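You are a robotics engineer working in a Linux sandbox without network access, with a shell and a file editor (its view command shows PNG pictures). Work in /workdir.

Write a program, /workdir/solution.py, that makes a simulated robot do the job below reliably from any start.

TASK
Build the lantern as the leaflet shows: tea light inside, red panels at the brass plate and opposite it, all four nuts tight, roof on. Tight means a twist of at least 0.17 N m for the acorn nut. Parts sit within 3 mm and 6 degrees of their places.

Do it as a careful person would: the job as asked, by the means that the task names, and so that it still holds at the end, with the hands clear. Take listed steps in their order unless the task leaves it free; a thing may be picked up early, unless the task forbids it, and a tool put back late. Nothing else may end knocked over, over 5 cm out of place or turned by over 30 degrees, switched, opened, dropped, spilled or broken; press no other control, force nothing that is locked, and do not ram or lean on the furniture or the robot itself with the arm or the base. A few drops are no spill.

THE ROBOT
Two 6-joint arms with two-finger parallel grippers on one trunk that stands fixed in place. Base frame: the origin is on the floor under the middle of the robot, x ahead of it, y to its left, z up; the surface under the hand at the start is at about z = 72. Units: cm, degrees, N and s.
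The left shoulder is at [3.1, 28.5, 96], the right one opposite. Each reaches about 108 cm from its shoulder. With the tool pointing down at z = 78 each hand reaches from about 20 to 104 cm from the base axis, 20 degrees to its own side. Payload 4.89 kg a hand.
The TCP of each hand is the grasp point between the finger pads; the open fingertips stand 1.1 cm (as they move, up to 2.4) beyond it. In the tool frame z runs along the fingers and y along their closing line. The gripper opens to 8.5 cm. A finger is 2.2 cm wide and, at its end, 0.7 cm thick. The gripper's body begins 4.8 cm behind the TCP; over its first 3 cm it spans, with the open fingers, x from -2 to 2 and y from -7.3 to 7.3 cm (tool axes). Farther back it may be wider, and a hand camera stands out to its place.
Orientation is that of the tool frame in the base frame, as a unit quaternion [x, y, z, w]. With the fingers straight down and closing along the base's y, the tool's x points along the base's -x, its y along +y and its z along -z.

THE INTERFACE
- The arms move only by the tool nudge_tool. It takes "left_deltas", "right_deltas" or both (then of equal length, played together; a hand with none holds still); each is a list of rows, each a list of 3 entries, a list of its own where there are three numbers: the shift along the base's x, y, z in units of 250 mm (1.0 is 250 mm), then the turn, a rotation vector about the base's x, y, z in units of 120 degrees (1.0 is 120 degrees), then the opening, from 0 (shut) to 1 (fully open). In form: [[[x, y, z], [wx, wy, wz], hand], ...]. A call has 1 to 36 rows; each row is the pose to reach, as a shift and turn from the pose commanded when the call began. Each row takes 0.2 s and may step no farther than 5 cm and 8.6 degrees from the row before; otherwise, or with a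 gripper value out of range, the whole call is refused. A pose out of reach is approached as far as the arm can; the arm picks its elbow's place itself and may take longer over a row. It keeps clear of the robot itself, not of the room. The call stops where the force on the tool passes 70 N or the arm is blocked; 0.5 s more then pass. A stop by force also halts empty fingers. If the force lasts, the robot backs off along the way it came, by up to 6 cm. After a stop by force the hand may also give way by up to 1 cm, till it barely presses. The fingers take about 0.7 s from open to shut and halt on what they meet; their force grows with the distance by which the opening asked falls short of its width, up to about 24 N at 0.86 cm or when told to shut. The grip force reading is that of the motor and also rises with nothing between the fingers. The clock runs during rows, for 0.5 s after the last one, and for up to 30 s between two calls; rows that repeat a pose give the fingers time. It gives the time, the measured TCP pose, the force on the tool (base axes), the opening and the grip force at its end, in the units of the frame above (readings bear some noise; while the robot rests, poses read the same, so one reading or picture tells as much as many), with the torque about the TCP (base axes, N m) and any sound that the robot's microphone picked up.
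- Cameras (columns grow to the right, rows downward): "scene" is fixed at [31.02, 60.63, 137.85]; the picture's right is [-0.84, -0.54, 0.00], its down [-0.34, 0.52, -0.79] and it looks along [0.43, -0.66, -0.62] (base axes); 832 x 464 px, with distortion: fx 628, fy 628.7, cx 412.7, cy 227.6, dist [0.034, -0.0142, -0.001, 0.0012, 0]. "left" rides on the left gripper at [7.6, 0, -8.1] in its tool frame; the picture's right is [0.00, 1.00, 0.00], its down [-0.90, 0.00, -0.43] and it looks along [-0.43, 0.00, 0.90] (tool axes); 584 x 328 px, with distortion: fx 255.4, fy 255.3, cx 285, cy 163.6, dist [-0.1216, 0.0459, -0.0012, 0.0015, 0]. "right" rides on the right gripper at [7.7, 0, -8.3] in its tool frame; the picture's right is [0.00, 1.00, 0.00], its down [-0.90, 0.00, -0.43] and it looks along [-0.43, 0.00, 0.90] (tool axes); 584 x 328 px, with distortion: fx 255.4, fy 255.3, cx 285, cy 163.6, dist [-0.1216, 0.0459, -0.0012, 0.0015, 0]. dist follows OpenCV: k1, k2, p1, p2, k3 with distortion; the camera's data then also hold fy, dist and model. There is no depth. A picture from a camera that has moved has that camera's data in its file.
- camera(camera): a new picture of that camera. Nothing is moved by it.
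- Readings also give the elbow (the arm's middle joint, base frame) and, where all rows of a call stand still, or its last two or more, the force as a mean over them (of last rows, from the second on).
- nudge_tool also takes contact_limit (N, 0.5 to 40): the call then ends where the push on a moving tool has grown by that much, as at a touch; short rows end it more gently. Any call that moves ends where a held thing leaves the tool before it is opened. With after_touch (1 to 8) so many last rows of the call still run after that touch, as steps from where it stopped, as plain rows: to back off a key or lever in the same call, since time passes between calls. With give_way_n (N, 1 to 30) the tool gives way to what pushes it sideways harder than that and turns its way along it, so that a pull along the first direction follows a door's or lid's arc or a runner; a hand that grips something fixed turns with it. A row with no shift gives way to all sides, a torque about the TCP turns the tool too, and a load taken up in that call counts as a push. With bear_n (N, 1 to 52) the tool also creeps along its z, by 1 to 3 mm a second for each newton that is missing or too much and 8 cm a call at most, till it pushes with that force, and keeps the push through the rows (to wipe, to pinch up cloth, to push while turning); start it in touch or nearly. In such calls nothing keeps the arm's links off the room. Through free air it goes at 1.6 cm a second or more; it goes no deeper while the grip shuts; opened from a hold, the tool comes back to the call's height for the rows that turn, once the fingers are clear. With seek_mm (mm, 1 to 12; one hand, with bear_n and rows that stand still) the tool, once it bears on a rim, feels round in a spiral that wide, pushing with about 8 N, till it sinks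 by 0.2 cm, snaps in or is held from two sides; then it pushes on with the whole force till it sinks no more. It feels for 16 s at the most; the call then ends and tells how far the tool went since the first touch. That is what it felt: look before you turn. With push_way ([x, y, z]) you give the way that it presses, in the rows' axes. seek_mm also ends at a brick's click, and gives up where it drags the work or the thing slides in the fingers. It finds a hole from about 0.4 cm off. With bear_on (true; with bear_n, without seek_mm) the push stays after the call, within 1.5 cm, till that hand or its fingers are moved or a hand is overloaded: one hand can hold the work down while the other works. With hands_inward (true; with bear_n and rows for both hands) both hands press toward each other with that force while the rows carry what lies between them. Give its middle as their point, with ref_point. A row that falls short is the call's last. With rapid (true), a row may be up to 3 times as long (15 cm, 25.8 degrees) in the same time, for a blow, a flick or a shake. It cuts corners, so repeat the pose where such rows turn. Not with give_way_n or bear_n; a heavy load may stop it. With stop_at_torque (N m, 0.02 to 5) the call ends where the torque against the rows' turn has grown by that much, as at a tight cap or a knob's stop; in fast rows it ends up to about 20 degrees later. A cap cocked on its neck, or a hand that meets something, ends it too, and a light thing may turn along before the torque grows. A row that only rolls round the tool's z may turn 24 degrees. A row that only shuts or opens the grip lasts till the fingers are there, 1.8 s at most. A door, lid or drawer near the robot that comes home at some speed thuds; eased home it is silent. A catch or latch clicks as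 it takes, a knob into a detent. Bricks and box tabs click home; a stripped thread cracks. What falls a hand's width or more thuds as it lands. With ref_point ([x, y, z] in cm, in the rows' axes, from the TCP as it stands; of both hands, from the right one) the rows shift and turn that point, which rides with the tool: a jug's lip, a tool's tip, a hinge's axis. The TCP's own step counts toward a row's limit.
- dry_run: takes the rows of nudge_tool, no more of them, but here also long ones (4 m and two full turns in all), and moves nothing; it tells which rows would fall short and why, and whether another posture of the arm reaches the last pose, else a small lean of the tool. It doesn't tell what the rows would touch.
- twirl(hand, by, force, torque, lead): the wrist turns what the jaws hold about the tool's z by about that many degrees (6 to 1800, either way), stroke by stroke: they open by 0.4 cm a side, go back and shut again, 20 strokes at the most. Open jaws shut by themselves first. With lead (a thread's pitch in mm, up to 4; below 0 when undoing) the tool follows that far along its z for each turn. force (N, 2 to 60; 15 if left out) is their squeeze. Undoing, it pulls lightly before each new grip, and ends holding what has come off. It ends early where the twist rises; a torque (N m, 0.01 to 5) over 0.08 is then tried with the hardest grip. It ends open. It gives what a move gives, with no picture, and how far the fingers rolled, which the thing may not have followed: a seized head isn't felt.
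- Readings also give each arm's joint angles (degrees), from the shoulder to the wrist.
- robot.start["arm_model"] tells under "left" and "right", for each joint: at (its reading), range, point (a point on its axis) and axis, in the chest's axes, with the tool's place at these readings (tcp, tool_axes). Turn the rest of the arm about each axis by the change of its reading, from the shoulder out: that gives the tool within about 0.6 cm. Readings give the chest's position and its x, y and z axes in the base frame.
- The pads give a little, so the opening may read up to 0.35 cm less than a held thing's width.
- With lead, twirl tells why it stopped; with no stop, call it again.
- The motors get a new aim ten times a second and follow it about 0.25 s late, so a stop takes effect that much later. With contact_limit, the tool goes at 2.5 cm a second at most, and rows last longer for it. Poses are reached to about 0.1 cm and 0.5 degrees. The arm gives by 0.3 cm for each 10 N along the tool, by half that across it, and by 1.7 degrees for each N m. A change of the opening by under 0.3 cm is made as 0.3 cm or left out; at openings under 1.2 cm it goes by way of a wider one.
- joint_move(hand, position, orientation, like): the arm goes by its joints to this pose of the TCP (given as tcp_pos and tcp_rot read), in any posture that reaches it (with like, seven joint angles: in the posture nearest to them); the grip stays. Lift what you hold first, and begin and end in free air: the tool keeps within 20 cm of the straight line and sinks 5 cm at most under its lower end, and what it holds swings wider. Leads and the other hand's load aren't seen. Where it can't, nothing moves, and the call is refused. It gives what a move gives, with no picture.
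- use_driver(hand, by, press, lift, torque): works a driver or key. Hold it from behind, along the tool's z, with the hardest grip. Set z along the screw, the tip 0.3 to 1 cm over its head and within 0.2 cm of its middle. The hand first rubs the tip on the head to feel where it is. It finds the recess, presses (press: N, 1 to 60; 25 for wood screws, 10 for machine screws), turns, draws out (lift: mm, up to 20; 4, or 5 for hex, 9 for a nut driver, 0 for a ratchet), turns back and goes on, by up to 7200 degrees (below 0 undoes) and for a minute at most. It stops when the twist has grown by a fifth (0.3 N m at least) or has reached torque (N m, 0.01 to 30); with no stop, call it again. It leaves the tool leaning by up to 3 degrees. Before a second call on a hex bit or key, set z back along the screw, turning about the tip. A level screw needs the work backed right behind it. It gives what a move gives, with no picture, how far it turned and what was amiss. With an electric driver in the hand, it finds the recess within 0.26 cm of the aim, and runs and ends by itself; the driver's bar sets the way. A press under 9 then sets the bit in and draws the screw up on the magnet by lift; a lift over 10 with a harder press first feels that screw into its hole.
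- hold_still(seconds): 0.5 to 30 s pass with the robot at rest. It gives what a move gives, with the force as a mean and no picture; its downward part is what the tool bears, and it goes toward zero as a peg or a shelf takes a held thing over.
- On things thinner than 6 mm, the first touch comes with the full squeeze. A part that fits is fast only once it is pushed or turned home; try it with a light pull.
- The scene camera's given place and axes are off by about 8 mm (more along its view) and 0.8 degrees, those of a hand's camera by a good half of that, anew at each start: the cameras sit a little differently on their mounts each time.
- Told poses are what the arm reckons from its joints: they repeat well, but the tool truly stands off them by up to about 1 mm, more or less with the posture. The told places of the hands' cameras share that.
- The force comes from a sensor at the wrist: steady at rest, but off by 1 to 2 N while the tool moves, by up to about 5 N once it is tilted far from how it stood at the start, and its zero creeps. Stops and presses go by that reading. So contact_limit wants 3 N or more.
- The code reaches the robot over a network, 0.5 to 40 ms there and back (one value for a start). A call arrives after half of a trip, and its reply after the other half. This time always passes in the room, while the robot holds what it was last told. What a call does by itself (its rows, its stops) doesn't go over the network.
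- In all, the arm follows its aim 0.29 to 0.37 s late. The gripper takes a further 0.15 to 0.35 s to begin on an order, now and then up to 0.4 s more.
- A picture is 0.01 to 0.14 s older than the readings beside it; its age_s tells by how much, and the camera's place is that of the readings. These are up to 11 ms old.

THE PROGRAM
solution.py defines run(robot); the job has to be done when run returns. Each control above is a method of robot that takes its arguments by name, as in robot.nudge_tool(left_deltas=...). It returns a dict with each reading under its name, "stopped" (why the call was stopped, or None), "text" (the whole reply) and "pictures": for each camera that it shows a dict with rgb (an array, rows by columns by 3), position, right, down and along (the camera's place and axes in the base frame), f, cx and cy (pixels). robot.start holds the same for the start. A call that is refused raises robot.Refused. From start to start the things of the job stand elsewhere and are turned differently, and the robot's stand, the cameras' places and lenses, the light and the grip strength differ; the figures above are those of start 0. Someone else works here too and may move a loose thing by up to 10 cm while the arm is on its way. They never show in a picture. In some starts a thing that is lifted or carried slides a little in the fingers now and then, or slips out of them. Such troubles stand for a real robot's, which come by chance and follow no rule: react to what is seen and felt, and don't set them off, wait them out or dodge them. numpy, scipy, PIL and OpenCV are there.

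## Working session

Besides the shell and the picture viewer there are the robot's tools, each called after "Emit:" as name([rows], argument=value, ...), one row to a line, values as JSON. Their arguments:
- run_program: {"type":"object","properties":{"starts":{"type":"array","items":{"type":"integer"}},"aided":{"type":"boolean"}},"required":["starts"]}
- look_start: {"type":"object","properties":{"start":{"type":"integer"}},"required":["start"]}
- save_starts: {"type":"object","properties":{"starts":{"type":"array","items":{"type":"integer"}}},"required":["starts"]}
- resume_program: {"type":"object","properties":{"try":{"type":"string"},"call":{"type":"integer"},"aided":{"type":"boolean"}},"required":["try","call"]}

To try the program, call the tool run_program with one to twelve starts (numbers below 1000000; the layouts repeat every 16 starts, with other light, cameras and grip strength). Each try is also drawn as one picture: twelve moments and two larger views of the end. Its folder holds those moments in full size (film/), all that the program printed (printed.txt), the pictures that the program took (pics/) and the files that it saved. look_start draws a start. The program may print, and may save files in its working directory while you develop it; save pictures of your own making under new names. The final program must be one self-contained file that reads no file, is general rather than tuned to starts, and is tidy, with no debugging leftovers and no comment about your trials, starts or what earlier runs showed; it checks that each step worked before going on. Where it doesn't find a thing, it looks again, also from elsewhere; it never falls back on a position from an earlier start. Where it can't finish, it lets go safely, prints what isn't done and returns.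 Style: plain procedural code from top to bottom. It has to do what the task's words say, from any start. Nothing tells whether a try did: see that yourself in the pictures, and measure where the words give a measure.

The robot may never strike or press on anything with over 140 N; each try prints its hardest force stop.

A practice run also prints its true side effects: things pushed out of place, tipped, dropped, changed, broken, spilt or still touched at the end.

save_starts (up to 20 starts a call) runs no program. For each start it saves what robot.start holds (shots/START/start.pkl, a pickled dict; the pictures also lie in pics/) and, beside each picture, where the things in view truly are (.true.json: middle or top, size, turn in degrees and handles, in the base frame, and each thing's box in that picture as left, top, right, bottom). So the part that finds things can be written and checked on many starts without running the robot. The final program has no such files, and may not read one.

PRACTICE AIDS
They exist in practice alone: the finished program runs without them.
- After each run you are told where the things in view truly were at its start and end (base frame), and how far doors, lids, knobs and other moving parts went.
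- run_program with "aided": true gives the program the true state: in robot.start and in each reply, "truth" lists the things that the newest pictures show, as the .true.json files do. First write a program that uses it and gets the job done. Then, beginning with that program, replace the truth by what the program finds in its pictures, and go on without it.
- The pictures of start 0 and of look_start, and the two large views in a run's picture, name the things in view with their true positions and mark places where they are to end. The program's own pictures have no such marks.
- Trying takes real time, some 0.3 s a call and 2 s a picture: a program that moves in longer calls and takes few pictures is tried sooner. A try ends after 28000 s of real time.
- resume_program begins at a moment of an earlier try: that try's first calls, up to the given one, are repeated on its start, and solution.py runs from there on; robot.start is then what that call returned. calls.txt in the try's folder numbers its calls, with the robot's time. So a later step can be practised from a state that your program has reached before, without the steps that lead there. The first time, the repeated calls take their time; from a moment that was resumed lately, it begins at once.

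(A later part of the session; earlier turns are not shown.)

```bash
cd /workdir && cat src/a_head.py src/b_robot.py src/c_parts.py
```

```text
"""Builds the star and tree lantern.

Units are cm, degrees, N and N m. A pose is a 4x4 matrix in the robot's base frame. A part's own frame has
its origin in the middle of its foot and z pointing up. A box is a row of its centre, axes and half sizes.
"""
import itertools

import cv2
import numpy as np
from numpy.linalg import inv, norm
from scipy.ndimage import maximum_filter
from scipy.spatial.transform import Rotation

HANDS = ("left", "right")
X, Y, Z = np.eye(3)

# What is known so far: the robot, its last reply, the openings asked for, the cameras' mounts and the things.
STATE = {}


class Trouble(Exception):
    """A step did not work."""


# ---------------------------------------------------------------------------------------------- geometry

def pose(place=(0, 0, 0), turn=(0, 0, 0)):
    matrix = np.eye(4)
    matrix[:3, :3] = cv2.Rodrigues(np.radians(np.asarray(turn, float)))[0]
    matrix[:3, 3] = place
    return matrix


def spin(degrees):
    return pose(turn=degrees * Z)


def shifted(at, by):
    return pose(by) @ at


def placed(at, place):
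    return shifted(at, place - at[:3, 3])


def apply(at, points):
    return np.asarray(points, float) @ at[:3, :3].T + at[:3, 3]


def turn_of(at):
    return Rotation.from_matrix(at[:3, :3]).as_rotvec(degrees=True)


def angle(a, b):
    return np.degrees(np.arctan2(norm(np.cross(a, b)), np.dot(a, b)))


def tilt_of(at):
    return angle(at[:3, 2], Z)


def yaw_of(at):
    return np.degrees(np.arctan2(at[1, 0] - at[0, 1], at[0, 0] + at[1, 1]))


def distance(a, b):
    return norm(a[:3, 3] - b[:3, 3])


def box(x, y, z):
    """The box that spans the given ranges."""
    spans = np.array([x, y, z], float)
    return np.concatenate([spans.mean(1), np.eye(3).ravel(), np.abs(spans[:, 1] - spans[:, 0]) / 2])[None]


def moved(at, boxes):
    axes = boxes[:, 3:12].reshape(-1, 3, 3) @ at[:3, :3].T
    return np.hstack([apply(at, boxes[:, :3]), axes.reshape(-1, 9), boxes[:, 12:]])


def gap(these, those):
    """The least distance between two sets of boxes, by separating axes; below 0 where they overlap."""
    apart = these[:, None, :3] - those[None, :, :3]
    near = norm(apart, axis=2) - norm(these[:, None, 12:], axis=2) - norm(those[None, :, 12:], axis=2) < 3
    i, j = np.nonzero(near)
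    if not len(i):
        return 3.0
    a, b = these[i, 3:12].reshape(-1, 3, 3), those[j, 3:12].reshape(-1, 3, 3)
    axes = np.concatenate([a, b, np.cross(a[:, :, None], b[:, None]).reshape(-1, 9, 3)], axis=1)
    lengths = norm(axes, axis=2)
    spread = (np.abs(axes @ a.transpose(0, 2, 1)) @ these[i, 12:, None]
              + np.abs(axes @ b.transpose(0, 2, 1)) @ those[j, 12:, None])
    gaps = (np.abs(axes @ apart[i, j][:, :, None]) - spread)[:, :, 0] / np.maximum(lengths, 1e-6)
    return min(3.0, np.where(lengths > 1e-3, gaps, -np.inf).max(axis=1).min())


def hidden(eye, points, boxes, slack=0.25):
    """Which points have a box between them and the eye."""
    rays, axes = points - eye, boxes[:, 3:12].reshape(-1, 3, 3)
    start, along = axes @ (eye - boxes[:, :3])[:, :, None], axes @ rays.T + 1e-12
    middle, half = -start / along, boxes[:, 12:, None] / np.abs(along)
    enter, leave = (middle - half).max(axis=1), (middle + half).min(axis=1)
    return ((enter < leave) & (leave > 0) & (enter < 1 - slack / norm(rays, axis=1))).any(axis=0)


# --------------------------------------------------------------------------------------------- the robot

DOWN = pose(turn=180 * Y)
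SHOULDERS = {"left": np.array([6.0, 42.0, 96.0]), "right": np.array([6.0, -42.0, 96.0])}
FULL_OPENING = 8.5
LINK_RADIUS = 6.7


def tip_depth(opening):
    """How far the fingertips stand beyond the TCP."""
    return np.sqrt(5.6 ** 2 - (opening / 2 - 0.6) ** 2) - 3.2


def hand_boxes(opening):
    """The fingers, the gripper's body, the camera and the wrist, in the tool's frame."""
    tip, inner = tip_depth(opening), opening / 2
    boxes = [box((-1.9, 1.9), (-4.0, 4.0), (-10.3, -4.8)), box((-3.8, 3.8), (-3.8, 3.8), (-19, -10.2)),
             box((-5.6, -3.5), (-1.7, 1.7), (-12.4, -7.9)), box((3.7, 10.0), (-1.3, 1.3), (-12.6, -8.4)),
             box((-6, 6), (-6, 6), (-31, -19))]
    for side in (-1, 1):
        boxes += [box((-1.1, 1.1), (side * inner, side * (inner + 0.8)), (tip - 2.0, tip)),
                  box((-1.15, 1.15), (side * inner, side * (inner + 1.35)), (tip - 4.0, tip - 2.0)),
                  box((-1.4, 1.4), (side * inner, side * (inner + 2.9)), (tip - 5.6, tip - 4.0)),
                  box((-1.9, 1.9), (side * 0.8 * inner, side * min(inner + 4.4, 7.2)), (-7.5, tip - 5.6)),
                  box((-1.0, 1.0), (side * 3, side * 7.2), (-9.5, -5.5))]
    return np.vstack(boxes)


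def lean_and_yaw(tool):
    """A tool's orientation as a lean from pointing straight down (rotation vector) and a turn about that."""
    axis = np.cross(-Z, tool[:3, 2])
    lean = axis / max(norm(axis), 1e-9) * angle(-Z, tool[:3, 2])
    return lean, yaw_of(pose(turn=-lean) @ tool @ DOWN)


def tool_pose(place, yaw=0.0, lean=(0, 0, 0)):
    return pose(place, lean) @ spin(yaw) @ DOWN


def arm_links(hand, tool):
    """For a pose of the tool: the arm's heading, and from the shoulder its forearm's end, its bend and its wrist."""
    wrist, offset = apply(tool, -24.2 * Z) - SHOULDERS[hand], 13.4 if hand == "left" else -13.4
    heading = np.arctan2(wrist[1], wrist[0]) + np.arcsin(offset / max(norm(wrist[:2]), 14))
    ahead, across = np.array([np.cos(heading), np.sin(heading), 0]), np.array([-np.sin(heading), np.cos(heading), 0])
    link = np.cross(tool[:3, 2], across)
    bend = wrist - 10 * link / norm(link)
    return ahead, bend + offset * across, bend, wrist


def spare_reach(hand, tool):
    """How much farther the arm could stretch at this pose; below 0 if it can't take the pose."""
    lean, yaw = lean_and_yaw(tool)
    _, forearm_end, bend, wrist = arm_links(hand, tool)
    if norm(wrist[:2]) < 28 or norm(lean) > 56 or abs(yaw) > 136 or angle(bend - wrist, tool[:3, 0]) > 160:
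        return -10.0
    return 81.0 - norm(forearm_end)


def clearance(hand, tool, shape, others):
    """How far some boxes that ride on the tool, and the arm's links behind them, stay from other boxes."""
    ahead, forearm_end, bend, wrist = arm_links(hand, tool)
    span = min(norm(forearm_end), 81.6)
    rise = np.arctan2(forearm_end[2], forearm_end @ ahead) + np.arccos((span ** 2 + 270) / (85 * span))
    elbow = 42.5 * (np.cos(rise) * ahead + np.sin(rise) * Z)
    points = SHOULDERS[hand] + np.vstack([np.linspace(forearm_end, elbow, 12), np.linspace(bend, wrist, 4),
                                          np.linspace(1.2 * forearm_end - 0.2 * bend, bend, 7)])
    local = others[:, 3:12].reshape(-1, 3, 3) @ (points.T - others[:, :3, None])
    links = norm(np.maximum(np.abs(local) - others[:, 12:, None], 0), axis=1).min() - LINK_RADIUS
    return min(links, gap(moved(tool, shape), others))


def reading(hand, name):
    return np.array(STATE["reply"][f"{hand}_{name}"], float)


def tool_of(hand):
    return pose(reading(hand, "tcp_pos"), Rotation.from_quat(reading(hand, "tcp_rot")).as_rotvec(degrees=True))


def between(start, goal, step):
    """Poses from start to goal; the wrist never winds through its stop."""
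    (lean, yaw), (goal_lean, goal_yaw) = lean_and_yaw(start), lean_and_yaw(goal)
    count = int(max(distance(start, goal) / step, np.hypot(norm(goal_lean - lean), goal_yaw - yaw) / 7.5)) + 1
    return [tool_pose(start[:3, 3] + s * (goal[:3, 3] - start[:3, 3]), yaw + s * (goal_yaw - yaw),
                      lean + s * (goal_lean - lean)) for s in np.arange(1, count + 1) / count]


def follow(hand, path, opening=None, rest=0, **options):
    """Plays a list of tool poses. Returns why the arm stopped early, or None."""
    if opening is not None:
        STATE["opening"][hand] = min(opening, FULL_OPENING)
    path = list(path) + [path[-1]] * rest
    start = tool_of(hand)
    while path:
        count = next((i for i, at in enumerate(path[:36]) if norm(turn_of(at @ inv(start))) > 160), 36)
        rows = [[list((at[:3, 3] - start[:3, 3]) / 25), list(turn_of(at @ inv(start)) / 120),
                 STATE["opening"][hand] / FULL_OPENING] for at in path[:count]]
        STATE["reply"] = STATE["robot"].nudge_tool(**{f"{hand}_deltas": rows}, **options)
        if STATE["reply"]["stopped"]:
            return STATE["reply"]["stopped"]
        if "leant on" in STATE["reply"]["text"]:
            return "the arm touched something"
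        start, path = path[:count][-1], path[count:]
    return None


def move(hand, *goals, step=4.0, **options):
    stations = [tool_of(hand), *goals]
    return follow(hand, [at for a, b in zip(stations, goals) for at in between(a, b, step)], **options)


def shift(hand, by, **options):
    return move(hand, shifted(tool_of(hand), by), **options)


def set_opening(hand, opening):
    follow(hand, [tool_of(hand)], opening)
    return float(reading(hand, "opening"))


# --------------------------------------------------------------------------------------------- the parts

CORNERS = np.array([(1, 1), (-1, 1), (-1, -1), (1, -1)], float)
RODS = 4.8 * CORNERS
NO_BOXES = np.zeros((0, 15))


def flat(outline, z):
    return np.column_stack([outline, np.full(len(outline), z)])


def circle(radius, count=24):
    turns = np.arange(count) * 2 * np.pi / count
    return radius * np.column_stack([np.cos(turns), np.sin(turns)])


def prism(outline, low, high):
    return np.vstack([flat(outline, low), flat(outline, high)])


def lathe(*profile):
    return np.vstack([flat(circle(radius), z) for radius, z in profile])


def column(half, low, high, at=(0, 0)):
    return box((at[0] - half, at[0] + half), (at[1] - half, at[1] + half), (low, high))


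def drum(radius, low, high):
    bar = box((-radius, radius), (-0.38 * radius, 0.38 * radius), (low, high))
    return np.vstack([moved(spin(turn), bar) for turn in (0, 45, 90, 135)])


def four_times(boxes):
    return np.vstack([moved(spin(turn), boxes) for turn in (0, 90, 180, 270)])


def panel(colour, half_motif):
    motif = np.array(half_motif + [(-x, z) for x, z in half_motif[::-1] if x])
    return {"hulls": [(prism(CORNERS * (4.15, 0.15), 0, 8.9), colour)],
            "loops": [(np.insert(motif, 1, 0.15 * side, axis=1), side * Y, colour, -1) for side in (-1, 1)],
            "boxes": box((-4.15, 4.15), (-0.15, 0.15), (0, 8.9)), "shades": NO_BOXES, "middle": 4.45, "period": 180}


# A part is seen by the edges of convex hulls and of flat loops. A loop faces one way and has its colour inside (1)
# or around it (-1). The boxes enclose the part, and the shades hide its own edges. The part looks the same after
# a turn by its period, which is 0 if it is round.
FRAME_BARS = four_times(box((3, 6.5), (-6.5, 6.5), (0, 0.8)))
PARTS = {
    "base": {
        "hulls": [(prism(6.5 * CORNERS, 0, 1.8), "walnut")]
        + [(prism(rod + circle(0.3, 12), 11.3, 12.3), "steel") for rod in RODS],
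        "loops": [], "boxes": column(6.5, 0, 1.8), "middle": 0.9, "period": 90,
        "shades": four_times(np.vstack([box((6.5, 7.8), (-3.1, 3.1), (0, 1.15)), column(0.3, 1.8, 11, RODS[0])]))},
    "tea light": {
        "hulls": [(lathe((1.83, 0), (1.85, 1.85)), "white"), (lathe((0.25, 2), (0.4, 2.7), (0.06, 3.7)), "amber")],
        "loops": [], "boxes": np.vstack([drum(1.85, 0, 1.85), column(0.35, 1.85, 3.7)]),
        "shades": np.vstack([drum(1.6, 0.1, 1.75), column(0.22, 1.85, 3.4)]), "middle": 0.95, "period": 0},
    "post": {
        "hulls": [(prism(CORNERS, 0, 9.6), "wood")],
        "loops": [(flat(outline, z), side * Z, "dark", 1) for z, side in ((0, -1), (9.6, 1))
                  for outline in [circle(0.37)] + [0.2 * CORNERS + 0.8 * way for way in circle(1, 4)]]
        + [(apply(spin(turn), np.insert(CORNERS * (0.2, 4.8) + (0, 4.8), 0, 1, axis=1)), apply(spin(turn), X), "dark", 1)
           for turn in (0, 90, 180, 270)],
        "boxes": column(1, 0, 9.6), "shades": NO_BOXES, "middle": 4.8, "period": 90},
    "red panel": panel("red", [(0, 7.48), (0.79, 5.57), (2.85, 5.41), (1.28, 4.06), (1.76, 2.05), (0, 3.13)]),
    "green panel": panel("green", [(0, 7.6), (1.25, 5.82), (0.62, 5.82), (1.85, 4.17), (1.05, 4.17), (2.5, 2.35),
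                                   (0.42, 2.35), (0.42, 1.4)]),
    "frame": {
        "hulls": [(prism(6.5 * CORNERS, 0, 0.8), "walnut")],
        "loops": [(flat(3 * CORNERS, z), side * Z, "walnut", -1) for z in (0, 0.8) for side in (-1, 1)]
        + [(flat(rod + circle(0.38), z), side * Z, "dark", 1) for rod in RODS for z, side in ((0, -1), (0.8, 1))],
        "boxes": FRAME_BARS, "shades": FRAME_BARS, "middle": 0.4, "period": 90},
    "nut": {
        "hulls": [(lathe((0.8, 0), (1.2, 0.4), (1.2, 1.2), (1.11, 1.66), (0.85, 2.05), (0.46, 2.31), (0, 2.4)), "brass")],
        "loops": [(flat(circle(0.33), 0), -Z, "dark", 1)],
        "boxes": np.vstack([drum(1.2, 0.3, 1.7), drum(0.8, 0, 2.3)]), "shades": NO_BOXES, "middle": 1.2, "period": 0},
    "roof": {
        "hulls": [(np.vstack([prism(3.5 * CORNERS, 0.55, 0.85), flat(0.4 * CORNERS, 3)]), "red"),
                  (lathe((0.87, 3.55), (0.87, 4.9)), "wood")],
        "loops": [], "shades": np.vstack([column(2.0, 0, 1.7), column(0.55, 1.7, 4.8)]), "middle": 1.2, "period": 90,
        "boxes": np.vstack([column(2.9, 0, 0.55), column(3.5, 0.55, 1.1), column(2.4, 1.1, 2), column(1.1, 2, 2.8),
                            drum(0.87, 2.8, 4.9)])},
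}

# Where the parts belong, in the leaflet's order and in the frame of the base, whose brass plate is on its -x side.
SLOTS = {
    "tea light": [pose(1.2 * Z)],
    "post": [pose((*rod, 1.2)) for rod in RODS],
    "red panel": [spin(turn) @ pose((0, 4.8, 1.8)) for turn in (90, 270)],
    "green panel": [spin(turn) @ pose((0, 4.8, 1.8)) for turn in (0, 180)],
    "frame": [pose(10.8 * Z)],
    "nut": [pose((*rod, 11.6)) for rod in RODS],
    "roof": [pose(11.05 * Z)],
}

# The work board with its holders and what stands round it, seen from the middle of the base's foot.
ROWS = (-7, -1, 5, 11)
PINS = np.vstack([column(0.3, 0, 1.7, (x, 15)) for x in ROWS] + [column(0.3, 1.8, 12.3, rod) for rod in RODS])
HOLDERS = np.vstack(
    [four_times(box((6.5, 7.7), (-3, 3), (0, 1)))]
    + [box((x + 0.2 * side, x + 1.2 * side), (23, 30), (0, 1.2)) for x in ROWS for side in (-1, 1)]
    + [box((x - 0.6, x + 0.6), (-34.6, -19.4), (0, 1.2)) for x in (2.3, 11.7)])
TABLE, BOARD = box((-39, 45), (-48, 70), (-9, -0.9)), box((-12.1, 15.9), (-36, 36), (-5, 0))
LEAFLET, LAUNDRY = moved(pose(19.6 * X, 30 * Y), box((0, 8), (-21, 21), (-2, 30))), box((-16, 30), (38.5, 70), (-1, 6))
BENCH = np.vstack([TABLE, BOARD, LEAFLET, LAUNDRY, PARTS["base"]["boxes"], HOLDERS])


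def middle_of(kind, at):
    return apply(at, PARTS[kind]["middle"] * Z)


def foot_of(kind, at):
    """The height of a part's lowest point."""
    return min(apply(at, corners)[:, 2].min() for corners, _ in PARTS[kind]["hulls"] + [([0 * Z], None)])


def boxes_of(thing):
    return moved(thing["at"], PARTS[thing["kind"]]["boxes"])


def at_the_lantern(thing):
    """Whether a thing is on, in or over the base."""
    return gap(boxes_of(thing), moved(STATE["bench"], column(6.5, 0, 30))) < 0.2


def obstacles(but=None, pins=True):
    """The boxes of the bench, of all known things but one, and of a hand that holds something out."""
    boxes = [moved(STATE["bench"], np.vstack([BENCH, PINS]) if pins else BENCH)]
    if STATE["giver"]:
        boxes.append(moved(tool_of(STATE["giver"]), hand_boxes(reading(STATE["giver"], "opening"))))
    return np.vstack(boxes + [boxes_of(thing) for thing in STATE["things"] if thing is not but])
```

```bash
cd /workdir && cat src/d_camera.py src/e_fit.py src/f_search.py
```

```text
# ---------------------------------------------------------------------------------------------- pictures

def take_view(hand):
    """A picture of a hand's camera, with all that is needed to use it later."""
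    picture = STATE["robot"].camera(camera=hand)["pictures"][hand]
    told = pose(picture["position"])
    told[:3, :3] = Rotation.from_matrix(np.array([picture[k] for k in ("right", "down", "along")]).T).as_matrix()
    return {"hand": hand, "told": told, "tool": tool_of(hand), "opening": float(reading(hand, "opening")),
            "rgb": cv2.GaussianBlur(np.asarray(picture["rgb"], np.float32), (0, 0), 0.7),
            "focal": np.array([picture["f"], picture.get("fy", picture["f"])]),
            "middle": np.array([picture["cx"], picture["cy"]]),
            "dist": np.array(picture.get("dist", np.zeros(5)), float), "maps": {}}


def camera_of(view):
    return view["told"] @ STATE["mount_error"][view["hand"]]


def project(view, points):
    local = apply(inv(camera_of(view)), points)
    x, y = np.clip(local[:, :2] / np.maximum(local[:, 2:], 1e-3), -2, 2).T
    k1, k2, p1, p2, k3 = view["dist"]
    r2 = x * x + y * y
    gain = 1 + r2 * (k1 + r2 * (k2 + r2 * k3))
    return np.stack([x * gain + 2 * p1 * x * y + p2 * (r2 + 2 * x * x),
                     y * gain + p1 * (r2 + 2 * y * y) + 2 * p2 * x * y], axis=1) * view["focal"] + view["middle"]


def sample(image, pixels):
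    """The image's values at an array of pixels (rows by columns by 2)."""
    return cv2.remap(image, pixels.astype(np.float32), None, cv2.INTER_LINEAR, borderMode=cv2.BORDER_REPLICATE)


def in_sight(view, points, blockers):
    pixels = project(view, points)
    inside = ((pixels > 3) & (pixels < np.array(view["rgb"].shape[1::-1]) - 4)).all(axis=1)
    fingers = moved(view["tool"], hand_boxes(view["opening"])[5:]) + 0.06 * (np.arange(15) >= 12)
    return inside & ~hidden(camera_of(view)[:3, 3], points, np.vstack([blockers, fingers]))


def ramp(values, zero, one):
    return np.clip((values - zero) / (one - zero), 0, 1)


def colour_map(view, colour):
    """How much each pixel looks like a colour, judged against the pine board in the same camera."""
    if colour not in view["maps"]:
        red, green, blue = np.log((view["rgb"] + 6) / (STATE["pine"][view["hand"]] + 6)).transpose(2, 0, 1)
        warm, yellow = red - green, green - blue
        rules = {
            "walnut": [(green, -0.15, -0.45), (warm - 0.6 * yellow, 0.0, 0.1), (yellow, 0.35, 0.2), (warm, 0.55, 0.4)],
            "wood": [(warm + yellow, 0.1, 0.4), (yellow, 0.05, 0.25), (yellow - 2 * warm, 0.4, 0.15)],
            "brass": [(yellow - 1.6 * warm, 0.1, 0.35), (yellow, 0.05, 0.3), (warm, -0.25, -0.12)],
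            "amber": [(yellow, 0.1, 0.45), (warm, -0.2, -0.05)],
            "white": [(yellow, -0.02, -0.1), (warm, -0.25, -0.15), (warm, 0.03, -0.03), (green, -0.75, -0.45)],
            "red": [(warm - yellow, 0.3, 0.65)],
            "green": [(yellow - warm, 0.35, 0.65), (warm, -0.15, -0.35), (yellow, -0.05, 0.1)],
            "steel": [(warm + yellow, -0.08, -0.22), (warm, -0.3, -0.22)],
            "dark": [(green, -0.8, -1.6)],
        }
        view["maps"][colour] = np.prod([ramp(*rule) for rule in rules[colour]], axis=0).astype(np.float32)
    return view["maps"][colour]


# ------------------------------------------------------------------------------- fitting parts to pictures

def edge_points(view, kind, at, blockers):
    """Points on a part's visible edges: for each colour their places on the part and their ways outward."""
    part, eye = PARTS[kind], apply(inv(at), camera_of(view)[:3, 3])
    lines = []
    for corners, colour in part["hulls"]:
        order = cv2.convexHull(project(view, apply(at, corners)).astype(np.float32), returnPoints=False)
        lines.append((corners[order[:, 0]], colour, 1))
    for corners, facing, colour, side in part["loops"]:
        if angle(facing, eye - corners.mean(axis=0)) < 72:
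            lines.append((corners, colour, side))
    found = []
    for corners, colour, side in lines:
        corners = np.vstack([corners, corners[:1]])
        pixels = project(view, apply(at, corners))
        lengths = np.concatenate([[0], np.cumsum(norm(np.diff(pixels, axis=0), axis=1))])
        count = int(min(lengths[-1] / 3, 140)) if lengths[-1] > 15 else 0
        marks = (np.arange(count) + 0.5) * lengths[-1] / count
        points, ahead = (np.column_stack([np.interp(m, lengths, c) for c in corners.T]) for m in (marks, marks + 0.3))
        way = project(view, apply(at, ahead)) - project(view, apply(at, points))
        side = side * np.sign(cv2.contourArea(pixels.astype(np.float32), oriented=True))
        outward = side * way[:, ::-1] * (1, -1) / (norm(way, axis=1, keepdims=True) + 1e-9)
        found.append((points, outward, np.full(count, colour)))
    points, outward, colours = (np.concatenate(column) for column in zip(*found))
    seen = in_sight(view, apply(at, points), np.vstack([blockers, moved(at, part["shades"])]))
    return points[seen], outward[seen], colours[seen]


def find_edges(view, pixels, outward, colours, reach):
    """How far outward from each pixel its colour ends, and how clearly."""
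    steps = np.arange(-reach - 3, reach + 4)
    grid = pixels[:, None] + steps[:, None] * outward[:, None]
    rgb, share = sample(view["rgb"], grid), np.zeros(grid.shape[:2])
    for colour in set(colours):
        share[colours == colour] = sample(colour_map(view, colour), grid[colours == colour])
    slope = norm(rgb[:, 2:] - rgb[:, :-2], axis=2)[:, 1:-1]
    clear = np.clip(share[:, :-4] - share[:, 4:], 0, 1) * np.minimum(slope / 12, 1)
    best = 1 + (slope ** 0.5 * clear / (1 + (steps[2:-2] / reach) ** 2))[:, 1:-1].argmax(axis=1)
    before, peak, after = (slope[np.arange(len(best)), best + k] for k in (-1, 0, 1))
    between_steps = np.clip((after - before) / np.maximum(2 * (2 * peak - before - after), 1e-3), -1, 1)
    return steps[2:-2][best] + between_steps, clear[np.arange(len(best)), best]


def fit(kind, guess, views, blockers=NO_BOXES, play=(2, 2, 2, 30, 30, 30), reaches=(8, 6, 4, 3, 2, 2), pivot=None,
        mount=False):
    """Fits a part's edges to pictures. It may shift and turn by about its play, along and round the pivot's axes.

    With mount, the camera's place on the hand is fitted too. Returns the pose and the share of the edges seen.
    """
    pivot = pose(middle_of(kind, guess)) if pivot is None else pivot
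    spread = np.maximum([*play, 0.4] + [1, 1, 1, 1.5, 1.5, 1.5] * mount, 1e-3)
    values, share = np.zeros(len(spread)), 0.0

    def settle(values):
        if mount:
            STATE["mount_error"][views[0]["hand"]] = pose(values[7:10], values[10:])
        return pivot @ pose(values[:3], values[3:6]) @ inv(pivot) @ guess

    def misses(values):
        at = settle(values)
        return np.concatenate([((project(view, apply(at, points)) - edges) * outward).sum(axis=1) + values[6]
                               for view, points, outward, edges, _ in matches])

    for reach in reaches:
        at, matches = settle(values), []
        for view in views:
            points, outward, colours = edge_points(view, kind, at, blockers)
            if len(points):
                pixels = project(view, apply(at, points))
                offsets, clear = find_edges(view, pixels, outward, colours, reach)
                matches.append((view, points, outward, pixels + offsets[:, None] * outward, clear))
        if not matches:
            return guess, 0.0
        clear, miss = np.concatenate([match[4] for match in matches]), misses(values)
        slopes = np.column_stack([(misses(values + step) - miss) / 1e-3 for step in 1e-3 * np.eye(len(values))])
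        for scale in reach * np.array([0.7, 0.4, 0.25]):
            weights = 0.5 * clear / (1 + (miss / scale) ** 2) ** 2
            step = -np.linalg.solve(slopes.T * weights @ slopes + np.diag(spread ** -2.0),
                                    slopes.T @ (weights * miss) + values / spread ** 2)
            values, miss = values + step, miss + slopes @ step
        share = np.sum(np.minimum(2 * clear, 1) / (1 + (miss / 1.2) ** 4)) / (len(miss) + 8)
    return settle(values), share


# ------------------------------------------------------------------------------------- searching for parts

CELL, MARGIN = 0.5, 18
REGION = ((-47, 31), (-55, 49), (-3, 17))
FLOORS = np.array([-0.9, 0, 1.2, 1.8, 10.8, 11.6, 12.3])


def colour_volume(views, colour, known):
    """For each cell of the space over the bench, how well the pictures agree that it has a colour.

    The fingers and the known boxes are left out of the pictures.
    """
    cells = np.stack(np.meshgrid(*(np.arange(*span, CELL) for span in REGION), indexing="ij"), axis=-1)
    sums = 0
    for view in views:
        clear = np.pad(np.ones(np.array(view["rgb"].shape[:2]) - 2, np.float32), 1)
        for row in np.vstack([known, moved(view["tool"], hand_boxes(view["opening"])[5:])]):
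            corners = row[:3] + prism(CORNERS, -1, 1) * (row[12:] + 0.15) @ row[3:12].reshape(3, 3)
            cv2.fillConvexPoly(clear, cv2.convexHull(project(view, corners).astype(np.int32)), 0)
        if "cells" not in view:
            view["cells"] = project(view, apply(STATE["bench"], cells.reshape(-1, 3))).astype(np.float32)
        image = np.dstack([clear * colour_map(view, colour), clear])
        sums = sums + sample(image, view["cells"].reshape(len(cells), -1, 2))
    return (sums[..., 0] / np.maximum(sums[..., 1], 1.6)).reshape(cells.shape[:3]) ** 2


def attitudes(kind, upright):
    """The ways a part may be turned, as closely spaced as its size and shape call for."""
    period, length = PARTS[kind]["period"], np.ptp(PARTS[kind]["hulls"][0][0], axis=0).max()
    step = 90 / round(length / 1.6)
    turns = [spin(turn) for turn in np.arange(0, period or 1, step * 0.7)]
    if upright or kind == "nut":
        return turns
    ways = [spin(heading) @ pose(turn=tilt * X) for tilt in np.arange(0, 181 if kind == "roof" else 91, step)
            for heading in np.linspace(0, 360, 1 + int(360 / step * np.sin(np.radians(tilt))), endpoint=False)]
    if "panel" in kind:
        return [way @ turn @ pose(turn=90 * X) for way in ways for turn in turns[:len(turns) // 2:2]]
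    return [way @ turn for way in ways for turn in (turns[:1] if kind == "post" else turns[::2])]


def likely_poses(kind, views, upright, count):
    """Poses at which a part would rest, be filled with its colour and have none of it round it."""
    corners, colour = PARTS[kind]["hulls"][0]
    fixed = {"base": NO_BOXES, "frame": PARTS["base"]["boxes"]}.get(kind, HOLDERS)
    known = np.vstack([moved(STATE["bench"], fixed), *map(boxes_of, STATE["things"])])
    volume, half = colour_volume(views, colour, known), np.ptp(corners, axis=0) / 2
    volume = np.ascontiguousarray(volume.transpose(2, 0, 1))
    grid = np.array(list(itertools.product((-1, -0.4, 0.4, 1), (-1, -0.4, 0.4, 1), (-1, 0, 1))))
    inner, outer = grid * half * 0.7, grid[np.abs(grid).max(axis=1) == 1] * (half + 0.9)
    if kind == "frame":
        window = np.abs(inner).max(axis=1) < 3
        inner, outer = inner[~window], np.vstack([outer, inner[window]])
    lifts = [pose((floor - foot_of(kind, turn)) * Z) @ turn
             for turn in attitudes(kind, upright) for floor in FLOORS[:3 if upright and kind != "nut" else None]]
    rows, columns = np.array(volume.shape[1:]) - 2 * MARGIN
    best, which = np.zeros((rows, columns), np.float32), np.zeros((rows, columns), int)
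    for index, lift in enumerate(lifts):
        score = 0
        for points, weight in ((inner, 1.0), (outer, -0.8)):
            cells = apply(placed(lift, middle_of(kind, lift)[2] * Z), points) - REGION[2][0] * Z
            cells = np.clip(np.round(cells / CELL) + (MARGIN, MARGIN, 0), 0, (2 * MARGIN, 2 * MARGIN, len(volume) - 1))
            score += weight / len(points) * sum(volume[k, i:i + rows, j:j + columns] for i, j, k in cells.astype(int))
        which[score > best], best = index, np.maximum(score, best)
    peaks = np.argwhere((best == maximum_filter(best, 5)) & (best > 0.08))
    poses = []
    for cell in sorted(map(tuple, peaks), key=lambda cell: -best[cell]):
        lift, place = lifts[which[cell]], np.array(REGION)[:2, 0] + np.add(cell, MARGIN) * CELL
        at = STATE["bench"] @ shifted(lift, [*(place - middle_of(kind, lift)[:2]), 0])
        if len(poses) < count and (kind == "base" or fits_in(kind, at, 1.3)):
            poses.append(at)
    return poses


def fits_in(kind, at, slack, thing=None):
    """Whether a part could rest there: it is next to something, and not inside it."""
    taken = any(norm(middle_of(kind, at) - middle_of(other["kind"], other["at"])) < 1.5
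                and (other["kind"] == kind or "panel" in kind and "panel" in other["kind"])
                for other in STATE["things"] if other is not thing)
    return not taken and -slack < gap(moved(at, PARTS[kind]["boxes"]), obstacles(thing, pins=False)) < 1.5


def look_alikes(kind, at):
    """Poses that a part's rough shape doesn't tell from this one."""
    middle = pose(PARTS[kind]["middle"] * Z)
    if kind == "nut":
        return [pose(middle_of(kind, at), heading * Z) @ pose(turn=tilt * X) @ inv(middle)
                for tilt, count in ((0, 1), (45, 6), (90, 10), (125, 8), (180, 1))
                for heading in np.arange(count) * 360 / count]
    turns = {"tea light": [0 * X, 180 * X], "post": [0 * Z, 30 * Z, 60 * Z], "roof": [0 * Z, 30 * Z, 60 * Z]}
    return [at @ middle @ pose(turn=turn) @ inv(middle)
            for turn in turns.get(kind, [k * 90 * Y for k in range(4 if "panel" in kind else 1)])]


def levelled(kind, at):
    """The poses near this one that have a face flat on a floor."""
    upward = at[:3, :3] @ (at[2, 0], at[2, 1], 0) / max(norm(at[2, :2]), 1e-9)
    rims = [np.cos(tilt) * at[:3, 2] + np.sin(tilt) * upward for tilt in np.radians([0, 45, 90, 123, 180])]
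    face = max(np.vstack([at[:3, :3].T, -at[:3, :3].T]) if PARTS[kind]["period"] else rims, key=lambda way: way[2])
    axis, middle = np.cross(face, Z), middle_of(kind, at)
    level = pose(middle, axis / max(norm(axis), 1e-9) * angle(face, Z)) @ shifted(at, -middle)
    return [shifted(level, drop * Z) for drop in FLOORS + STATE["bench"][2, 3] - foot_of(kind, level)
            if angle(face, Z) < 20 and abs(drop) < 1.1]


def best_fit(kind, guesses, views, thing=None):
    """The best pose that a part can take near any of the guesses; one that is level or in its place is preferred."""
    blockers = obstacles(thing)[2:]
    results = sorted((fit(kind, at, views, blockers) for at in guesses), key=lambda result: -result[1])
    for level in [level for at, _ in results[:2] for level in levelled(kind, at)]:
        at, share = fit(kind, level, views, blockers, (2, 2, 0.03, 0, 0, 30), (5, 3, 2, 2))
        results.append((at, share + 0.045))
    for slot in SLOTS[kind] if "base" in STATE else ():
        seat = STATE["base"] @ slot
        if norm(middle_of(kind, seat) - middle_of(kind, results[0][0])) < 1.3:
            at, share = fit(kind, seat, views, blockers, (0.1, 0.1, 0.3 if kind == "nut" else 0.03, 1, 1, 2), (3, 2, 2))
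            results.append((at, share + 0.06))
    possible = [result for result in results if fits_in(kind, result[0], 0.8, thing)]
    return max(possible, key=lambda result: result[1], default=(guesses[0], 0.0))


def missing(kind):
    return len(SLOTS[kind]) - sum(thing["kind"] == kind for thing in STATE["things"])


def search(kind, views, upright, former):
    """Adds the parts of a kind that the pictures show to the known things, the clearest first."""
    while missing(kind):
        guesses = likely_poses(kind, views, upright, 4) + [thing["at"] for thing in former if thing["kind"] == kind]
        found = [best_fit(kind, [at] if kind == "nut" else look_alikes(kind, at), views)
                 for at in guesses if fits_in(kind, at, 1.3)]
        at, share = max(found, key=lambda result: result[1], default=(None, 0))
        if share < (0.5 if upright else 0.42):
            return
        STATE["things"].append({"kind": kind, "at": at, "slot": None})
```

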